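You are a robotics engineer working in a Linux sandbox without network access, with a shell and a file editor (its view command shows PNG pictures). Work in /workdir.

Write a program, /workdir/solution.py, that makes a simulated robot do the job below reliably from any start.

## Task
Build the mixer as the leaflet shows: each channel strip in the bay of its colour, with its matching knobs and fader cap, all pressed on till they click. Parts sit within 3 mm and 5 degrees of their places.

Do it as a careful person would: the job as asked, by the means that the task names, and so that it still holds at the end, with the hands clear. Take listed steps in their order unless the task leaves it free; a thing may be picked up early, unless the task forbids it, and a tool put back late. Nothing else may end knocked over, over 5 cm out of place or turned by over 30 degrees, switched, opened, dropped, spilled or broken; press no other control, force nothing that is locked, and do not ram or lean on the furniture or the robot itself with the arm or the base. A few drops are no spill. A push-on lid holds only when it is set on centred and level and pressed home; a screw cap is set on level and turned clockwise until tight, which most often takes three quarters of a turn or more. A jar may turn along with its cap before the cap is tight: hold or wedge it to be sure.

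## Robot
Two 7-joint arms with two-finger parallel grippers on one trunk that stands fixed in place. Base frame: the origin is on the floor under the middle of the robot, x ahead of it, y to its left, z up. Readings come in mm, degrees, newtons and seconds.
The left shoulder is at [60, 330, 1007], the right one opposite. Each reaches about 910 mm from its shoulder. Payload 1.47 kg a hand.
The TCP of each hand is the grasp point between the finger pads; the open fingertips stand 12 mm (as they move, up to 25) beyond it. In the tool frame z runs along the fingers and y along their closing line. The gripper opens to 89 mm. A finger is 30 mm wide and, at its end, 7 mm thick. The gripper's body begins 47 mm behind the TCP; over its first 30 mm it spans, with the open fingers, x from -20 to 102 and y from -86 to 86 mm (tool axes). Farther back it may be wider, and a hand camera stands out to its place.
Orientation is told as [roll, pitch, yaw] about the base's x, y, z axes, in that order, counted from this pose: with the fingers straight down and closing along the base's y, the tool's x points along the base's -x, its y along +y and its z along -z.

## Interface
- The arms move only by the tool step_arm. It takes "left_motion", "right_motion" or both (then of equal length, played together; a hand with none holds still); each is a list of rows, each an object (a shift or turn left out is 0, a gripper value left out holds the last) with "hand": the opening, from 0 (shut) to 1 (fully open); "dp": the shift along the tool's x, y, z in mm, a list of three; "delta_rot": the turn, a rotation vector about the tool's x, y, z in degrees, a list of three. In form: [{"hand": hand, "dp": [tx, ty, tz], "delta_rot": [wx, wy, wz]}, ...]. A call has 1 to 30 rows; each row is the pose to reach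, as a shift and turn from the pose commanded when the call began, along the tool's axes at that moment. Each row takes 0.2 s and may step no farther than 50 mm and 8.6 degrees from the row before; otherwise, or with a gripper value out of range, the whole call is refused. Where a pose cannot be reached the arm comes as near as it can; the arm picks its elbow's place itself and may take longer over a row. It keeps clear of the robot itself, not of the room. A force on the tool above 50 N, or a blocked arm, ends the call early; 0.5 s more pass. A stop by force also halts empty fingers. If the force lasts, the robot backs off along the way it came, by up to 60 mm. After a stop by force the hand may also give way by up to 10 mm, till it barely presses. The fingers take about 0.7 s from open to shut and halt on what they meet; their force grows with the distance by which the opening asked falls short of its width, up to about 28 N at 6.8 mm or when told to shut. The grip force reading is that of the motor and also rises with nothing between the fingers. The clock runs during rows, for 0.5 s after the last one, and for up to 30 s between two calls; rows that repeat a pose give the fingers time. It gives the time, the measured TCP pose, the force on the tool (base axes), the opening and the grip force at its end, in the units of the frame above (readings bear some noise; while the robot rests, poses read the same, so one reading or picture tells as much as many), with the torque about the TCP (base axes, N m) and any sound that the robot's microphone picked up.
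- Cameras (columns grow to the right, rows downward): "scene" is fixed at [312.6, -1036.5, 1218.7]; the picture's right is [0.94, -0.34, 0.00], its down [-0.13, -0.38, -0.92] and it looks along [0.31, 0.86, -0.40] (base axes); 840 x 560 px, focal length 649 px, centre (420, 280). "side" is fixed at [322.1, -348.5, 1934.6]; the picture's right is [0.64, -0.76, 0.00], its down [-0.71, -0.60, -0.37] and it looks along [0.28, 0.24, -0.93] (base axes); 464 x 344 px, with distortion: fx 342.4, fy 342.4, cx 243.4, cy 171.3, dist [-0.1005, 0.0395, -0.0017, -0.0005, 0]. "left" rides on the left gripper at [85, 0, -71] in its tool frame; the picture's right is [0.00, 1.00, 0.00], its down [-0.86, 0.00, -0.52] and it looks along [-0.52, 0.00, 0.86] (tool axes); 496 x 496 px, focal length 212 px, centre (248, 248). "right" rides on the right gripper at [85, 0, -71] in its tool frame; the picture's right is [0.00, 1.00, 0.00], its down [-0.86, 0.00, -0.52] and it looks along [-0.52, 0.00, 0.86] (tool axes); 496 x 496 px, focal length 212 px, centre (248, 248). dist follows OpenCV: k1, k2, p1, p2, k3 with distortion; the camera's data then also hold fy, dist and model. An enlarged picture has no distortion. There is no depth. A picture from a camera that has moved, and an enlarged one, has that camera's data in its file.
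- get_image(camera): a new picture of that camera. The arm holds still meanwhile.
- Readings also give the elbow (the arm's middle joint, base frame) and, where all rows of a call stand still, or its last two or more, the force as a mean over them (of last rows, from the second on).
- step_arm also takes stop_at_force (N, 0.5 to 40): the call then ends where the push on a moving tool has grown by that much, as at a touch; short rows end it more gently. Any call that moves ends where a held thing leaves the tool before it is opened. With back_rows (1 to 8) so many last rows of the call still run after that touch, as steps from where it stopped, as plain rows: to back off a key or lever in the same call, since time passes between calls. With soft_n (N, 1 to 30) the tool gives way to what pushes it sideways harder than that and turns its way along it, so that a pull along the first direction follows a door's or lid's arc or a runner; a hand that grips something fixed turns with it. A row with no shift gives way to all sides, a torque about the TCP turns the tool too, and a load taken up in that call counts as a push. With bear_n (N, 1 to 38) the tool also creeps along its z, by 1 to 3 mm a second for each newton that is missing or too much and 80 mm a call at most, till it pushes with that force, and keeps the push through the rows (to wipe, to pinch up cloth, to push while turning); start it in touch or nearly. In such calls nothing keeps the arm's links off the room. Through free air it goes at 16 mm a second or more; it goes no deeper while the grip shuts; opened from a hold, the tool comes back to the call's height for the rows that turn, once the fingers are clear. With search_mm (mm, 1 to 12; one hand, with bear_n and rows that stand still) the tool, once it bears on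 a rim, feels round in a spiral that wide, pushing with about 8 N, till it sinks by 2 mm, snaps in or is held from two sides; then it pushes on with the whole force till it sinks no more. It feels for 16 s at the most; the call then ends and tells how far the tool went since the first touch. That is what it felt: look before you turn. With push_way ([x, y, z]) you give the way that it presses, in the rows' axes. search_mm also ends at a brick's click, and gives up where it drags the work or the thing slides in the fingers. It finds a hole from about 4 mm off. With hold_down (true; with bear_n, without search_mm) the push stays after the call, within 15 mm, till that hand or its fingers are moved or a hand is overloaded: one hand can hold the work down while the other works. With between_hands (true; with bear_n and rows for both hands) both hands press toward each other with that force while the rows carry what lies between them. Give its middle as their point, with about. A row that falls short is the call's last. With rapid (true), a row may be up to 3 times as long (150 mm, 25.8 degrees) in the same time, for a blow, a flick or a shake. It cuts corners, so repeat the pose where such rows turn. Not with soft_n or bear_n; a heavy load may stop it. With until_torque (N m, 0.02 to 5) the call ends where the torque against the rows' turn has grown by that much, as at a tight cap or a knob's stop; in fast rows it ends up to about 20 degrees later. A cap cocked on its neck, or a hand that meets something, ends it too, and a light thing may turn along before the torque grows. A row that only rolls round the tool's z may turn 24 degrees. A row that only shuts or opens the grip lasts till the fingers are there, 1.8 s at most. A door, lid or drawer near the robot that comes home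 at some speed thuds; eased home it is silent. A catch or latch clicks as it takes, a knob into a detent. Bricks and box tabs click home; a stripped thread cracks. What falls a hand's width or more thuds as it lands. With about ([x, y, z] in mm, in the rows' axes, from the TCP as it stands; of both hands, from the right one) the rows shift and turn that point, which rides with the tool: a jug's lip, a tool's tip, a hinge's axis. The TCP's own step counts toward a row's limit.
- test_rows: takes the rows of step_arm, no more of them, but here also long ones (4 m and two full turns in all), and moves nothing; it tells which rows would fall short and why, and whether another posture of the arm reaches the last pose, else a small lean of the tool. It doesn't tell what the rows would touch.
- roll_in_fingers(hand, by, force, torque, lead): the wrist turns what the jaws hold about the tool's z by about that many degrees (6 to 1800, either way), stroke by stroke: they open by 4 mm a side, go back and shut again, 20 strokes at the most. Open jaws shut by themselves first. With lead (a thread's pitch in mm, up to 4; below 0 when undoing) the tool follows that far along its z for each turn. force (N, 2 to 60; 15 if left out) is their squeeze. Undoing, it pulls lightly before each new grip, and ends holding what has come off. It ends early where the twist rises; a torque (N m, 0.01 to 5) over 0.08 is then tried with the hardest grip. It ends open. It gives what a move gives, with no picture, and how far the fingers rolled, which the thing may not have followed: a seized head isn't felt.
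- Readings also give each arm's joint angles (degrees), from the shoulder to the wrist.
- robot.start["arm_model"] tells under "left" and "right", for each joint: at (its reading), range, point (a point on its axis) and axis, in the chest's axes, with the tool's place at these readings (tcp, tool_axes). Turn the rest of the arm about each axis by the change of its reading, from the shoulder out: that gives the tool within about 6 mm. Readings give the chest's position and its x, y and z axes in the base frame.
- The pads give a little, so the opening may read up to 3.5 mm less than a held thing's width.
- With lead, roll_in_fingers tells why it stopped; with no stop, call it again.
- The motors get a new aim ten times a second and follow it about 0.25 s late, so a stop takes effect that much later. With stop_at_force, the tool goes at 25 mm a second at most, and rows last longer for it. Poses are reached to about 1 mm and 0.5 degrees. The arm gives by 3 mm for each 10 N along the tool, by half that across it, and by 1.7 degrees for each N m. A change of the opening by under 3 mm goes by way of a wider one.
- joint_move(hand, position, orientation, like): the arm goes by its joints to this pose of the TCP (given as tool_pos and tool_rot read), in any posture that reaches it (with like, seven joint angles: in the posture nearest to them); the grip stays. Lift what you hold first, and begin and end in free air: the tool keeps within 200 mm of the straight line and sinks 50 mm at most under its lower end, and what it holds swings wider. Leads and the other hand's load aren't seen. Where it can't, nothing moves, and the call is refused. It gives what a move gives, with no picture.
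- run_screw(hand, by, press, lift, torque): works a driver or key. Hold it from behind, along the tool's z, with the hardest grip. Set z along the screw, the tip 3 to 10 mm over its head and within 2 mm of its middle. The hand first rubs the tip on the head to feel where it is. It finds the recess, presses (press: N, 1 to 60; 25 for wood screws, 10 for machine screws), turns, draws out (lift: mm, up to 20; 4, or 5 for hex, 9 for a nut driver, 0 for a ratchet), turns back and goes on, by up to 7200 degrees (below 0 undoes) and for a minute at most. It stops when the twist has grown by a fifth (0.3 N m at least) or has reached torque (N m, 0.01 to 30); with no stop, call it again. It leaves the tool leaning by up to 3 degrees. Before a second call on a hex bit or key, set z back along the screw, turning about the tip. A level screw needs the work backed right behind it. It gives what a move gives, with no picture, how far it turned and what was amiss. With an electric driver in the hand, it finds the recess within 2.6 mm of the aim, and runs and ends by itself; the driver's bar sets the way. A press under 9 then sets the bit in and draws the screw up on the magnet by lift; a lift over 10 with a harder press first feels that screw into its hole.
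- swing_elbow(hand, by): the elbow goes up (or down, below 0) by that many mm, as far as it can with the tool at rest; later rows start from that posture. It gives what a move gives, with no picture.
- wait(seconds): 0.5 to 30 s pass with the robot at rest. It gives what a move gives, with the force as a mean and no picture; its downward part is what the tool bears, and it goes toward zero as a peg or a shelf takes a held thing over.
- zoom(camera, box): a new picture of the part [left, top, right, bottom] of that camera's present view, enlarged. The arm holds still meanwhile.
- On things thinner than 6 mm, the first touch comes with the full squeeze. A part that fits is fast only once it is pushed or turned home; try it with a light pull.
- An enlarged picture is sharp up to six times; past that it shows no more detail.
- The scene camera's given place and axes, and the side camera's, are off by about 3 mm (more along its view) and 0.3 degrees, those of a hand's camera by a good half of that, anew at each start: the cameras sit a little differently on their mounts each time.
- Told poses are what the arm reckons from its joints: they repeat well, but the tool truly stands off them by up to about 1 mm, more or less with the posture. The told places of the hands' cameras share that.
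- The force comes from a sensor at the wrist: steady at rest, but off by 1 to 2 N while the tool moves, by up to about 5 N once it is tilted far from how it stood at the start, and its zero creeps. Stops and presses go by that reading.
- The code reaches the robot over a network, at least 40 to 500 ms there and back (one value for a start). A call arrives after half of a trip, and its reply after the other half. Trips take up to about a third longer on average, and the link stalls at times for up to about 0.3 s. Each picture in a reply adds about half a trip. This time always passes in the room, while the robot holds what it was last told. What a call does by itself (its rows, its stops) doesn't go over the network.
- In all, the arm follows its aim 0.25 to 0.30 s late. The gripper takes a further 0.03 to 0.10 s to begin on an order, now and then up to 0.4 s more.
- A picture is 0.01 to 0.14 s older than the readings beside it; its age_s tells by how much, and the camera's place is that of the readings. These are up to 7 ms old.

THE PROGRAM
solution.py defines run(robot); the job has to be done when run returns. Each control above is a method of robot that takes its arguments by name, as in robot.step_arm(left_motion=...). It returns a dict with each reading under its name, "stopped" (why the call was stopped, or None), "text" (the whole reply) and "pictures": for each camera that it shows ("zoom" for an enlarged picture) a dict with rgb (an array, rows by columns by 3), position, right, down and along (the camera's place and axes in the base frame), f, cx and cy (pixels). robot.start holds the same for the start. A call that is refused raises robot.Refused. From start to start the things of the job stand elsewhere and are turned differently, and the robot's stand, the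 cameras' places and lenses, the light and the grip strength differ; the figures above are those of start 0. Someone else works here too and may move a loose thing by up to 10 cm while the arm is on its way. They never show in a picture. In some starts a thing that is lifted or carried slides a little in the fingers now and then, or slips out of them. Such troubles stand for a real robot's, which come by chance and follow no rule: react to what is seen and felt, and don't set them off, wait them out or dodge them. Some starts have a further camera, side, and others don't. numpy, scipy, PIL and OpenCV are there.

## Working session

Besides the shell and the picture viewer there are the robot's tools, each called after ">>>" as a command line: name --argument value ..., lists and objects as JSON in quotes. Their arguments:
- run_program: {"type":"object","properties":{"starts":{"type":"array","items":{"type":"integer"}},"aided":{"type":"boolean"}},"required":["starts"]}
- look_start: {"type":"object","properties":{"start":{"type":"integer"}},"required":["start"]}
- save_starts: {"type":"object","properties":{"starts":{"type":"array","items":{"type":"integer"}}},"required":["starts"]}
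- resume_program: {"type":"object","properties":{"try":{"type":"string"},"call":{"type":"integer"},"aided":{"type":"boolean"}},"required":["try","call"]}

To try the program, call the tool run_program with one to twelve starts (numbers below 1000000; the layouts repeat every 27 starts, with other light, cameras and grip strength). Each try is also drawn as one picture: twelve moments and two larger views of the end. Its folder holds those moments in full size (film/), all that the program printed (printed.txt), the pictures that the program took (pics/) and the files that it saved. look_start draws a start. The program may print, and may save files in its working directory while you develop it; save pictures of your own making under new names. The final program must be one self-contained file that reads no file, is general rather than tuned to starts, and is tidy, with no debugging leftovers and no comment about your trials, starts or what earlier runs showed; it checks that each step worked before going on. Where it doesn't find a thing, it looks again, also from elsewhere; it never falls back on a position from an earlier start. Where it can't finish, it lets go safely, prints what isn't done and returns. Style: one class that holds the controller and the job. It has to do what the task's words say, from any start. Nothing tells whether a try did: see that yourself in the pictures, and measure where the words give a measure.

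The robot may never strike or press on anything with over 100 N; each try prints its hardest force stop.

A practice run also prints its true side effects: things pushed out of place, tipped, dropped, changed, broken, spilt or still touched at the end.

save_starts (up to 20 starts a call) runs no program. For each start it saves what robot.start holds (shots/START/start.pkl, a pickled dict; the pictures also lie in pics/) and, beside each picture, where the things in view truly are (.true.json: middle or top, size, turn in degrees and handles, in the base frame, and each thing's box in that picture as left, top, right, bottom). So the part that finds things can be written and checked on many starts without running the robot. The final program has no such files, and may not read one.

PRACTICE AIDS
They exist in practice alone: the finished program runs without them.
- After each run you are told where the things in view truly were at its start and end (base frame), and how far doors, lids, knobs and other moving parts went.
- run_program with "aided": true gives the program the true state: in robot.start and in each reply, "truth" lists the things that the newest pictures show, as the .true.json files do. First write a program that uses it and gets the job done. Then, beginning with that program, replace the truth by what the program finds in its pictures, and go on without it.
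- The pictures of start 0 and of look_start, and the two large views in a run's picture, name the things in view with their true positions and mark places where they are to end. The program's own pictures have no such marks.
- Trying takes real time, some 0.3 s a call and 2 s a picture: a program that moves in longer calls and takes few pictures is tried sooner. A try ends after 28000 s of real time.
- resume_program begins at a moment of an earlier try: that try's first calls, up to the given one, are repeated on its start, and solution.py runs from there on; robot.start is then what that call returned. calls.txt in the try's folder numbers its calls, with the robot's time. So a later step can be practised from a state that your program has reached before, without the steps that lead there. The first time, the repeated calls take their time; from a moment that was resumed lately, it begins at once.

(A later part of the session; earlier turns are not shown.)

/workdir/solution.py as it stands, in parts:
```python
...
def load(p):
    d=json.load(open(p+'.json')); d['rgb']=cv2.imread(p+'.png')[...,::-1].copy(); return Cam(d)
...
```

```bash
cd /workdir; mkdir -p src
cat > src/10_geometry.py <<'E'
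# ---------------------------------------------------------------- geometry

def turn(vector):
    """Rotation matrix of a rotation vector in degrees."""
    return Rotation.from_rotvec(vector, degrees=True).as_matrix()


def turn_of(matrix):
    """Rotation vector, in degrees, of a rotation matrix."""
    return Rotation.from_matrix(matrix).as_rotvec(degrees=True)


def yawed(angle):
    return turn([0, 0, angle])


def pose(place=(0, 0, 0), axes=np.eye(3)):
    result = np.eye(4)
    result[:3, :3], result[:3, 3] = axes, place
    return result


def shifted(frame, by):
    return pose(frame[:3, 3] + by, frame[:3, :3])


def raised(frame, by):
    return shifted(frame, [0, 0, by])


def apply(frame, points):
    return np.asarray(points, float) @ frame[:3, :3].T + frame[:3, 3]


def unit(vector):
    return vector / np.linalg.norm(vector, axis=-1, keepdims=True)


def wrap(angle):
    return (angle + 180) % 360 - 180


def bearing(vector):
    """Direction of a vector seen from above, in degrees."""
    return np.degrees(np.arctan2(vector[1], vector[0]))


def lean(axis):
    """Angle between an axis and the vertical, in degrees."""
    return np.degrees(np.arccos(np.clip(axis[2], -1, 1)))


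def apart(a, b):
    """Distance and angle between two poses."""
    return np.linalg.norm(a[:3, 3] - b[:3, 3]), np.linalg.norm(turn_of(a[:3, :3].T @ b[:3, :3]))


def aim(heading, tilt):
    """Tool axes with the camera toward heading and the fingers swung that way by tilt."""
    return yawed(heading) @ turn([0, -tilt, 0]) @ np.diag([1.0, -1.0, -1.0])


def heading_of(tool):
    return wrap(bearing(tool[:3, 1]) + 90)


def box_corners(low, high):
    return np.array(list(itertools.product(*zip(low, high))), float)


# ---------------------------------------------------------------- arm

def arm_chain(model, joints):
    """Tool poses, joint points and joint axes for an array of joint readings."""
    frames = np.tile(np.eye(4), (len(joints), 1, 1))
    points, axes = [], []
    for point, axis, change in zip(model.points, model.axes, (joints - model.joints).T):
        points.append(frames[:, :3, :3] @ point + frames[:, :3, 3])
        axes.append(frames[:, :3, :3] @ axis)
        step = np.tile(np.eye(4), (len(joints), 1, 1))
        step[:, :3, :3] = turn(np.outer(change, axis))
        step[:, :3, 3] = point - step[:, :3, :3] @ point
        frames = frames @ step
    return frames @ model.tool, np.stack(points, 1), np.stack(axes, 1)


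def strain(joints):
    """How far postures are from the easy one: elbow up, wrist in mid range."""
    return np.sum((joints * POSTURE_WEIGHTS) ** 2, axis=-1)


def postures(model, goal):
    """Joint readings that put the tool at goal, the least strained first."""
    out = bearing(goal[:3, 3] - model.points[0]) * model.axes[0][2]
    joints = np.array([[out, 25, 0, 100, forearm, 40, wrist]
                       for forearm in (-100, 0, 100) for wrist in (-120, 0, 120)], float)
    for step in range(45):
        tools, points, axes = arm_chain(model, joints)
        twist = np.radians(turn_of(goal[:3, :3] @ tools[:, :3, :3].transpose(0, 2, 1)))
        error = np.hstack([goal[:3, 3] - tools[:, :3, 3], 200 * twist])
        levers = np.cross(axes, tools[:, None, :3, 3] - points)
        jacobian = np.radians(np.concatenate([levers, 200 * axes], 2)).transpose(0, 2, 1)
        ease = -joints * (POSTURE_WEIGHTS / POSTURE_WEIGHTS.max()) ** 2 * (0.6 if step < 35 else 0)
        wanted = error[..., None] - jacobian @ ease[..., None]
        back = jacobian.transpose(0, 2, 1)
        change = ease + (back @ np.linalg.solve(jacobian @ back + 0.02 * np.eye(6), wanted))[..., 0]
        change /= np.maximum(1, np.abs(change).max(1, keepdims=True) / 20)
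        joints = np.clip(joints + change, model.limits[:, 0] + 10, model.limits[:, 1] - 10)
    found = joints[np.linalg.norm(error, axis=1) < 1]
    return found[np.argsort(strain(found))]


def in_reach(model, tool):
    """Quick test of a tool pose: the wrist is not stretched and its last joint not at a stop."""
    arm = tool[:3, 3] - WRIST_BACK * tool[:3, 2] - model.points[0]
    along = arm @ tool[:3, 2]
    across = np.linalg.norm(arm - along * tool[:3, 2]) - WRIST_ASIDE
    return np.hypot(along, across) < WRIST_REACH and abs(wrap(heading_of(tool) - bearing(arm))) < 140


def glide(model, start, goal, step, turn_step=8.0):
    """Poses on the straight way from start to goal, turning on the side away from the wrist's stop."""
    headings = []
    for tool in (start, goal):
        outward = bearing(tool[:3, 3] - model.points[0])
        headings.append(outward + wrap(heading_of(tool) - outward))
    swing = headings[1] - headings[0]
    if apart(start, goal)[1] < 20:
        swing = wrap(swing)
    rest = turn_of(yawed(-swing) @ goal[:3, :3] @ start[:3, :3].T)
    way = goal[:3, 3] - start[:3, 3]
    count = int(np.ceil(max(np.linalg.norm(way) / step,
                            (abs(swing) + np.linalg.norm(rest)) / turn_step, 0.5)))
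    return [pose(start[:3, 3] + way * t, yawed(swing * t) @ turn(rest * t) @ start[:3, :3])
            for t in np.arange(1, count + 1) / count]


# ---------------------------------------------------------------- gripper

def fingertip(opening):
    """How far the fingertips stand beyond the TCP."""
    return np.interp(opening, [0, 14, 41, 65, FULL_OPENING], [24.8, 25, 23.5, 19.5, 12.5])


def gripper_boxes(opening):
    """Pads, fingers, links, body and camera as (low, high) corners in the tool frame."""
    half, tip = opening / 2, fingertip(opening)
    side = [((-16, half, tip - 40), (16, half + 6.5, tip)),
            ((-9, half + 6, tip - 40), (9, half + 12, tip - 11)),
            ((-14, half + 2, -50), (14, half + 17, tip - 40)),
            ((-7, half + 10, -60), (7, half + 33, tip - 50)),
            ((-7, half + 25, -80), (7, half + 44, -40))]
    mirrored = [((a[0], -b[1], a[2]), (b[0], -a[1], b[2])) for a, b in side]
    return side + mirrored + [((-24, -50, -90), (24, 50, -47)), ((-48, -20, -112), (-24, 20, -76)),
                              ((-45, -50, -260), (45, 50, -110)), ((70, -20, -95), (103, 20, -58))]


def gripper_points(opening):
    """Points spread over the gripper, closely on the fingers, in the tool frame."""
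    points = []
    for low, high in gripper_boxes(opening):
        pitch = 5 if high[2] > -10 else 12 if low[2] > -200 else 30
        axes = [np.linspace(a, b, int(np.ceil((b - a) / pitch)) + 1) for a, b in zip(low, high)]
        grid = np.stack(np.meshgrid(*axes), -1).reshape(-1, 3)
        points.append(grid[((grid == low) | (grid == high)).sum(1) >= (1 if pitch == 5 else 2)])
    return np.vstack(points)


E
cat > src/00_head.py <<'E'
import itertools
from types import SimpleNamespace as Record

import cv2
import numpy as np
from scipy.optimize import least_squares
from scipy.spatial.transform import Rotation

FULL_OPENING = 88.8
WRIST_BACK, WRIST_ASIDE, WRIST_REACH = 247.0, 76.0, 638.0
POSTURE_WEIGHTS = np.array([0, 0, 1 / 60, 0, 1 / 130, 0, 1 / 150])
TOOL_DOWN = np.diag([-1.0, 1.0, -1.0])
LOOK_TILT = 31.0


E
cat > my/collect.py <<'E'
import pickle
class MixerBuilder:
    def __init__(self, robot):
        self.robot = robot
        self.state = dict(robot.start)
        chest = pose(robot.start['chest position'], np.array(robot.start['chest axes']).T)
        self.arms = {}
        self.log=[]; self.truth={}
        for hand, told in robot.start['arm_model'].items():
            tool = self.measured(hand)
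            picture = robot.start['pictures'][hand]
            lens = pose(picture['position'], np.column_stack([picture[k] for k in ('right', 'down', 'along')]))
            self.arms[hand] = Record(
                joints=np.array(told['at']), limits=np.array(told['range']), tool=tool,
                points=apply(chest, told['point']), axes=unit(np.array(told['axis'])) @ chest[:3, :3].T,
                commanded=tool, mount=np.linalg.inv(tool) @ lens, picture=picture)
        self.note(robot.start)
    def note(self,r):
        for t in r.get('truth') or []: self.truth[(t['name'],tuple(t['centre']))]=t
    def call(self, control, **arguments):
        reply = getattr(self.robot, control)(**arguments)
        self.state.update(reply); self.note(reply)
        if reply['stopped']: print('STOP',reply['stopped'])
        return reply
    def measured(self, hand):
        axes = Rotation.from_euler('xyz', self.state[hand + '_tool_rot'], degrees=True).as_matrix()
        return pose(self.state[hand + '_tool_pos'], axes @ TOOL_DOWN)
    def rows(self, hand, path):
        base = np.linalg.inv(self.arms[hand].commanded)
        return [{'dp': (base @ p)[:3, 3].tolist(), 'delta_rot': turn_of((base @ p)[:3, :3]).tolist()} for p in path]
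    def way(self, hand, goals, step):
        path = [self.arms[hand].commanded]
        for goal in goals:
            path += glide(self.arms[hand], path[-1], goal, step)
        return path[1:]
    def move(self, hand, goals, step=45):
        arm = self.arms[hand]
        path = self.way(hand, goals, step)
        path += path[-1:] * 2
        while path:
            chunk, path = path[:30], path[30:]
            reply = self.call('step_arm', **{hand + '_motion': self.rows(hand, chunk)})
            arm.commanded = chunk[-1]
            if reply['stopped']: break
        now = self.measured(hand)
        off = apart(now, arm.commanded)
        if off[0]>2 or off[1]>1: print('OFF',off,reply['text'][-200:])
        arm.commanded = now
    def repose(self, hand, goal):
        arm = self.arms[hand]
        now = np.array(self.state[hand + '_joint angles'])
        for q in postures(arm, goal):
            tools = arm_chain(arm, np.linspace(now, q, 25))[0]
            low = min(apply(t, gripper_points(FULL_OPENING))[:, 2].min() for t in tools)
            print('repose', hand, now, q.round(), round(low))
            if low > 880:
                self.call('joint_move', hand=hand, position=goal[:3, 3].tolist(), like=q.tolist(),
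                          orientation=Rotation.from_matrix(goal[:3, :3] @ TOOL_DOWN).as_euler('xyz', degrees=True).tolist())
                self.call('wait',seconds=.5)
                arm.commanded = self.measured(hand)
                return True
    def travel(self, hand, goal):
        path = self.way(hand, [goal], 45)
        path = path[::-1][::int(np.ceil(len(path) / 30))][::-1]
        r = self.call('test_rows', **{hand + '_motion': self.rows(hand, path)})
        q = np.array(self.state[hand + '_joint angles'])
        bad = 'would fall short' in r['text']
        if bad or strain(q) > 2.5:
            print('test', r['text'], 'strain', strain(q))
            here = self.measured(hand)
            self.move(hand, [raised(here, max(0, 980 - here[2, 3]))])
            self.repose(hand, raised(goal, max(0, 980 - goal[2, 3])))
        elif not hasattr(self,'said'): self.said=print(r['text'])
        self.move(hand, [goal])
    def lens_at(self, hand, place, heading, tilt=LOOK_TILT):
        axes = aim(heading, tilt)
        return pose(np.array(place) - axes @ self.arms[hand].mount[:3, 3], axes)
    def keep(self,tag,hand,pic,extra=None):
        pic=dict(pic); pic['rgb']=cv2.imencode('.png',pic['rgb'])[1]
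        self.log.append((tag,hand,self.measured(hand),pic,extra))
    def zoom(self,hand,P,half):
        arm=self.arms[hand]; c=apply(np.linalg.inv(self.measured(hand)@arm.mount),P)
        uv=248+212*c[:2]/c[2]; r=np.clip(212*half/c[2],42,247); uv=np.clip(uv,r,496-r)
        return self.call('zoom',camera=hand,box=[int(v) for v in np.r_[uv-r,uv+r]])['pictures']['zoom']
    def run(self):
        for hand,side in(('right',-1),('left',1)):
            self.repose(hand,self.lens_at(hand,[520,side*450,1130],0))
        S={'left':[(640,480,1080,0,31),(560,380,1060,-40,50),(660,250,1080,0,31),(680,250,1080,40,15),(700,20,1080,-20,31)],
           'right':[(640,-560,1060,0,31),(800,-450,1060,-10,31),(560,-440,1060,40,50),(640,-330,1060,0,31),(660,-280,1080,-40,15),(780,-240,1060,10,31),(640,-90,1060,20,31)]}
        for hand,side in(('left',1),('right',-1)):
            for x,y,z,hd,tl in S[hand]:
                self.travel(hand,self.lens_at(hand,[x,y,z],hd,tl))
                self.keep('survey',hand,self.call('get_image',camera=hand)['pictures'][hand])
            T=[t for t in self.truth.values() if ('strip' in t['name'])==(hand=='left')]
            rng=np.random.default_rng(int(abs(self.state['left_tool_pos'][0]*10))+len(self.truth))
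            T.sort(key=lambda t:-(t['tilt']>3)-rng.random())
            for t in T[:2 if hand=='left' else 7]:
                P=np.array(t['centre']); out=bearing(P-self.arms[hand].points[0])
                for s in(1,-1):
                    C=P+yawed(out)@[-70,s*100,0]; C[2]=995 if hand=='right' else 1050
                    self.travel(hand,self.lens_at(hand,C,out))
                    self.keep('close',hand,self.zoom(hand,P,45 if hand=='right' else 110),t)
            self.travel(hand,self.lens_at(hand,[520,side*450,1130],0))
        pickle.dump((self.log,list(self.truth.values())),open('log.pkl','wb'))
        print(len(self.truth))
def run(robot): MixerBuilder(robot).run()
E
cat src/00_head.py src/10_geometry.py my/collect.py > solution.py; python3 - <<'E'
import pickle,time,sys
sys.path.insert(0,'/workdir')
from solution import *
np.set_printoptions(suppress=True,precision=0,linewidth=150)
r=Record(start=pickle.load(open('shots/1/start.pkl','rb')))
b=MixerBuilder(r)
for h,p,hd,tl in[('right',[798,34,840],26,38),('left',[730,-130,835],0,35),('right',[560,-300,800],0,-30),('right',[560,-300,800],0,60),('right',[600,-300,800],120,0),('right',[600,-300,800],90,35),('right',[550,-300,800],130,35),('right',[900,-490,790],-10,50)]:
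    t=time.time(); g=pose(p,aim(hd,tl)); q=postures(b.arms[h],g); print(in_reach(b.arms[h],g),len(q),q[:1],q[-1:],strain(q[:1]*1.0)*10,round(time.time()-t,2))
print(len(gripper_points(30)))
E
```

```text
True 7 [[26. 60. -0. 62. -0. 20.  0.]] [[26. 60. -0. 62. -0. 20.  0.]] [0.] 0.02
True 7 [[ 43.  66.  -9.  48. -21.  41.  54.]] [[ 43.  66.  -9.  48. -21.  41.  54.]] [2.] 0.01
True 7 [[ 3. 42.  0. 84.  1. 84.  2.]] [[ 3. 42.  0. 84.  1. 84.  2.]] [0.] 0.02
True 1 [[  7.  37.  -0. 150.   6. -68.   1.]] [[  7.  37.  -0. 150.   6. -68.   1.]] [0.] 0.02
True 7 [[  -4.   26.    7.  111.   -5.   43. -113.]] [[ -7.  59.  25.  59. 157. -66.  76.]] [6.] 0.02
True 7 [[ -19.   32.   11.  107.   36.   54. -124.]] [[  -2.   66.  -25.   57. -122.  -80.   53.]] [8.] 0.02
True 5 [[ -16.   37.   11.   97.   18.   74. -145.]] [[ -16.   37.   11.   97.   18.   74. -145.]] [10.] 0.02
True 7 [[-11.  75.   1.  52.   0.   3.  -2.]] [[-11.  75.   1.  52.   1.   3.  -3.]] [0.] 0.02
868
```

>>> run_program --starts '[19]' --aided true

```text
start 19: the program ran to its end; ended at 98 s after 98 calls; force stops 0; side effects: none; picture: runs/010_start19/film.png
truly, at the start (base frame, mm): channel strip middle [661.0, 191.0, 793.0], turned -91.0 degrees; mixer knob middle [611.0, -157.0, 768.0], turned -89.0 degrees; mixer knob middle [598.0, -385.0, 768.0], turned 92.0 degrees; fader cap middle [615.0, -37.0, 766.0], turned 167.0 degrees; channel strip middle [705.0, 462.0, 779.0], turned -86.0 degrees; mixer knob middle [899.0, -494.0, 768.0], turned 82.0 degrees; mixer knob middle [856.0, -493.0, 768.0], turned -111.0 degrees; fader cap middle [599.0, -338.0, 767.0], turned 177.0 degrees; channel strip middle [660.0, 128.0, 793.0], turned -91.0 degrees; mixer knob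 middle [756.0, -199.0, 768.0], turned -48.0 degrees; mixer knob middle [665.0, -343.0, 776.0], turned 134.0 degrees; fader cap middle [661.0, -557.0, 766.0], turned -157.0 degrees; channel strip middle [664.0, 317.0, 793.0], turned -91.0 degrees; mixer knob middle [769.0, -533.0, 768.0], turned -168.0 degrees; mixer knob middle [650.0, -75.0, 768.0], turned 180.0 degrees; fader cap middle [565.0, -360.0, 766.0], turned -152.0 degrees
truly, at the end (base frame, mm): channel strip middle [661.0, 191.0, 793.0], turned -91.0 degrees; mixer knob middle [611.0, -157.0, 768.0], turned -89.0 degrees; mixer knob middle [598.0, -385.0, 768.0], turned 92.0 degrees; fader cap middle [615.0, -37.0, 766.0], turned 167.0 degrees; channel strip middle [705.0, 462.0, 779.0], turned -86.0 degrees; mixer knob middle [899.0, -494.0, 768.0], turned 82.0 degrees; mixer knob middle [856.0, -493.0, 768.0], turned -111.0 degrees; fader cap middle [599.0, -338.0, 767.0], turned 177.0 degrees; channel strip middle [660.0, 128.0, 793.0], turned -91.0 degrees; mixer knob middle [756.0, -199.0, 768.0], turned -48.0 degrees; mixer knob middle [665.0, -343.0, 776.0], turned 134.0 degrees; fader cap middle [661.0, -557.0, 766.0], turned -157.0 degrees; channel strip middle [664.0, 317.0, 793.0], turned -91.0 degrees; mixer knob middle [769.0, -533.0, 768.0], turned -168.0 degrees; mixer knob middle [650.0, -75.0, 768.0], turned 180.0 degrees; fader cap middle [565.0, -360.0, 766.0], turned -152.0 degrees
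repose right [  37.1   -8.4    3.6  109.9    0.5   78.5 -139.4] [-13. -27.  -5. 145.  13.  33. -27.] 1005
repose left [-38.2 -21.9  20.  125.7   7.6  75.2 158.5] [-13. -27.  -5. 144.  13.  34. -27.] 997
every row is in reach
16
```

```bash
cd /workdir
ls runs; cat > my/data.py <<'E'
import pickle,cv2,glob,numpy as np
def load(run):
    log,T=pickle.load(open(run+'/log.pkl','rb'))
    for l in log: l[3]['rgb']=cv2.imdecode(l[3]['rgb'],1)
    return log,T
def sheet(ims,cols,size,out='my/m.png'):
    ims=[cv2.resize(i,(size,int(size*i.shape[0]/i.shape[1])),interpolation=cv2.INTER_AREA if i.shape[1]>size else cv2.INTER_CUBIC) for i in ims]
    ims=[np.dstack([i]*3) if i.ndim==2 else i for i in ims]
    while len(ims)%cols: ims.append(0*ims[0])
    cv2.imwrite(out,np.vstack([np.hstack(ims[i:i+cols]) for i in range(0,len(ims),cols)])[...,::-1])
E
python3 - <<'E'
import sys; sys.path.insert(0,'my')
from data import *
log,T=load('runs/010_start19')
sheet([l[3]['rgb'] for l in log if l[0]=='survey'],4,400)
E
```

```text
002_start1
004_start0
005_start0
007_start0
008_start0
009_start0
010_start19
```

View /workdir/my/m.png

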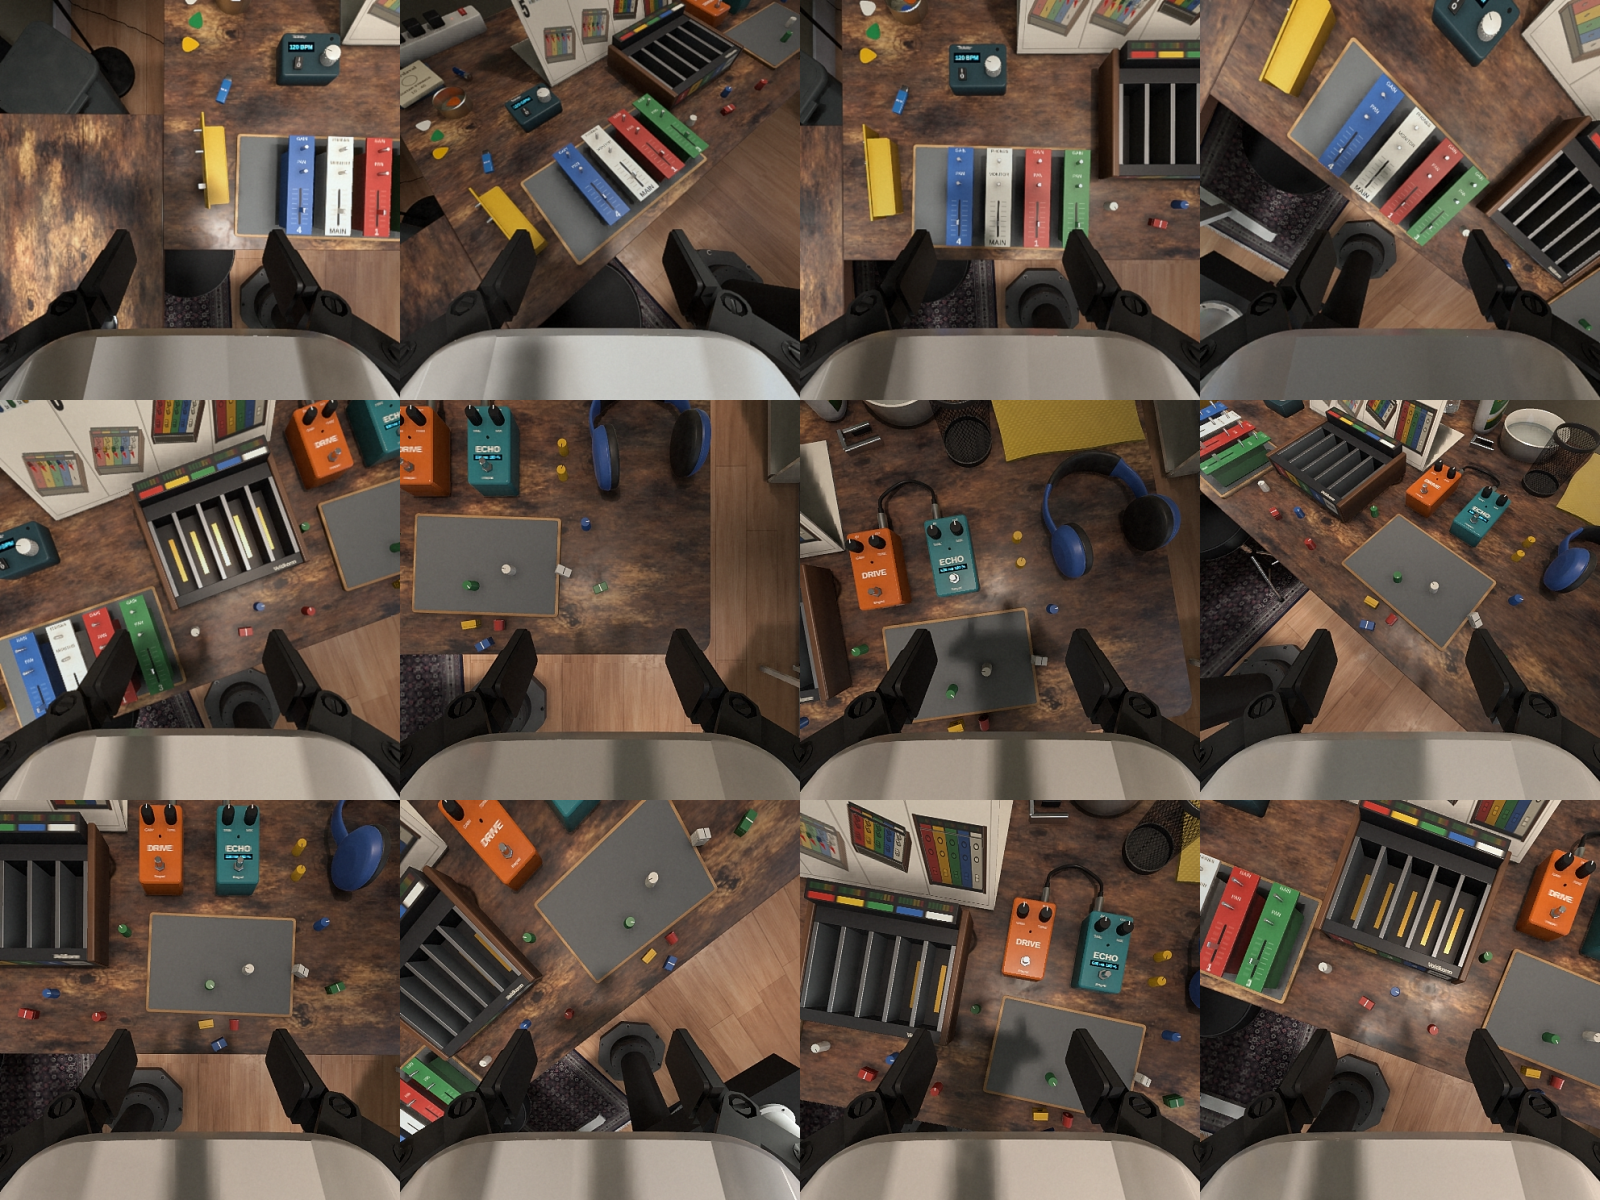

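```bash
cd /workdir && ls -la . src my runs
```

```text
.:
total 52
drwxr-xr-x  8 agent agent  4096 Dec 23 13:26 .
drwxr-xr-x 22 root  root   4096 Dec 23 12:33 ..
drwxr-xr-x  2 agent agent  4096 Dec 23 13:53 my
drwxr-xr-x  2 agent agent  4096 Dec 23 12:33 pics
drwxr-xr-x  9 agent agent  4096 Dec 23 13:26 runs
drwxr-xr-x 39 agent agent  4096 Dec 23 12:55 shots
-rw-r--r--  1 agent agent 13118 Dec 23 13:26 solution.py
drwxr-xr-x  2 agent agent  4096 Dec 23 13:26 src
drwxr-xr-x  3 agent agent  4096 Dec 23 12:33 start0

my:
total 45496
drwxr-xr-x 2 agent agent     4096 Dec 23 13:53 .
drwxr-xr-x 8 agent agent     4096 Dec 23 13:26 ..
-rw-r--r-- 1 agent agent     4525 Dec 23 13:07 base.py
-rw-r--r-- 1 agent agent     3188 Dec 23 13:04 cal.py
-rw-r--r-- 1 agent agent      293 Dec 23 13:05 cal0.pkl
-rw-r--r-- 1 agent agent      639 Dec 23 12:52 cams.py
-rw-r--r-- 1 agent agent     6056 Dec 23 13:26 collect.py
-rw-r--r-- 1 agent agent      567 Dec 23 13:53 data.py
-rw-r--r-- 1 agent agent     1111 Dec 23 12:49 e1.py
-rw-r--r-- 1 agent agent     2112 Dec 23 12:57 e2.py
-rw-r--r-- 1 agent agent      546 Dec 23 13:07 e3.py
-rw-r--r-- 1 agent agent     2351 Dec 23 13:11 e4.py
-rw-r--r-- 1 agent agent  3149852 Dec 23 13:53 m.png
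-rw-r--r-- 1 agent agent  2749458 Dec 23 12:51 m2.png
-rw-r--r-- 1 agent agent      663 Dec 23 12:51 mont.py
-rw-r--r-- 1 agent agent  5003982 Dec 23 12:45 scene_0.png
-rw-r--r-- 1 agent agent  4706267 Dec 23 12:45 scene_12.png
-rw-r--r-- 1 agent agent  4873878 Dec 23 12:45 scene_18.png
-rw-r--r-- 1 agent agent  2437233 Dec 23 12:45 scene_24.png
-rw-r--r-- 1 agent agent  5112764 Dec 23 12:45 scene_6.png
-rw-r--r-- 1 agent agent     1152 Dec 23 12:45 sheet.py
-rw-r--r-- 1 agent agent 18453465 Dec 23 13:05 t.pkl
-rw-r--r-- 1 agent agent      676 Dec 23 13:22 t.py
-rw-r--r-- 1 agent agent     1614 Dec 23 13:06 t2.py
-rw-r--r-- 1 agent agent     3305 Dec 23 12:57 vis.py
-rw-r--r-- 1 agent agent     3001 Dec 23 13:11 x.py

runs:
total 36
drwxr-xr-x 9 agent agent 4096 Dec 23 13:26 .
drwxr-xr-x 8 agent agent 4096 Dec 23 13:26 ..
drwxr-xr-x 3 agent agent 4096 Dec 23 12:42 002_start1
drwxr-xr-x 4 agent agent 4096 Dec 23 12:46 004_start0
drwxr-xr-x 4 agent agent 4096 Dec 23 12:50 005_start0
drwxr-xr-x 4 agent agent 4096 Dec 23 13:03 007_start0
drwxr-xr-x 4 agent agent 4096 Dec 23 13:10 008_start0
drwxr-xr-x 4 agent agent 4096 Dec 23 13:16 009_start0
drwxr-xr-x 4 agent agent 4096 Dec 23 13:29 010_start19

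src:
total 20
drwxr-xr-x 2 agent agent 4096 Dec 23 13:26 .
drwxr-xr-x 8 agent agent 4096 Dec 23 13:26 ..
-rw-r--r-- 1 agent agent  382 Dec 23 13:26 00_head.py
-rw-r--r-- 1 agent agent 6680 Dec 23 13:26 10_geometry.py
```

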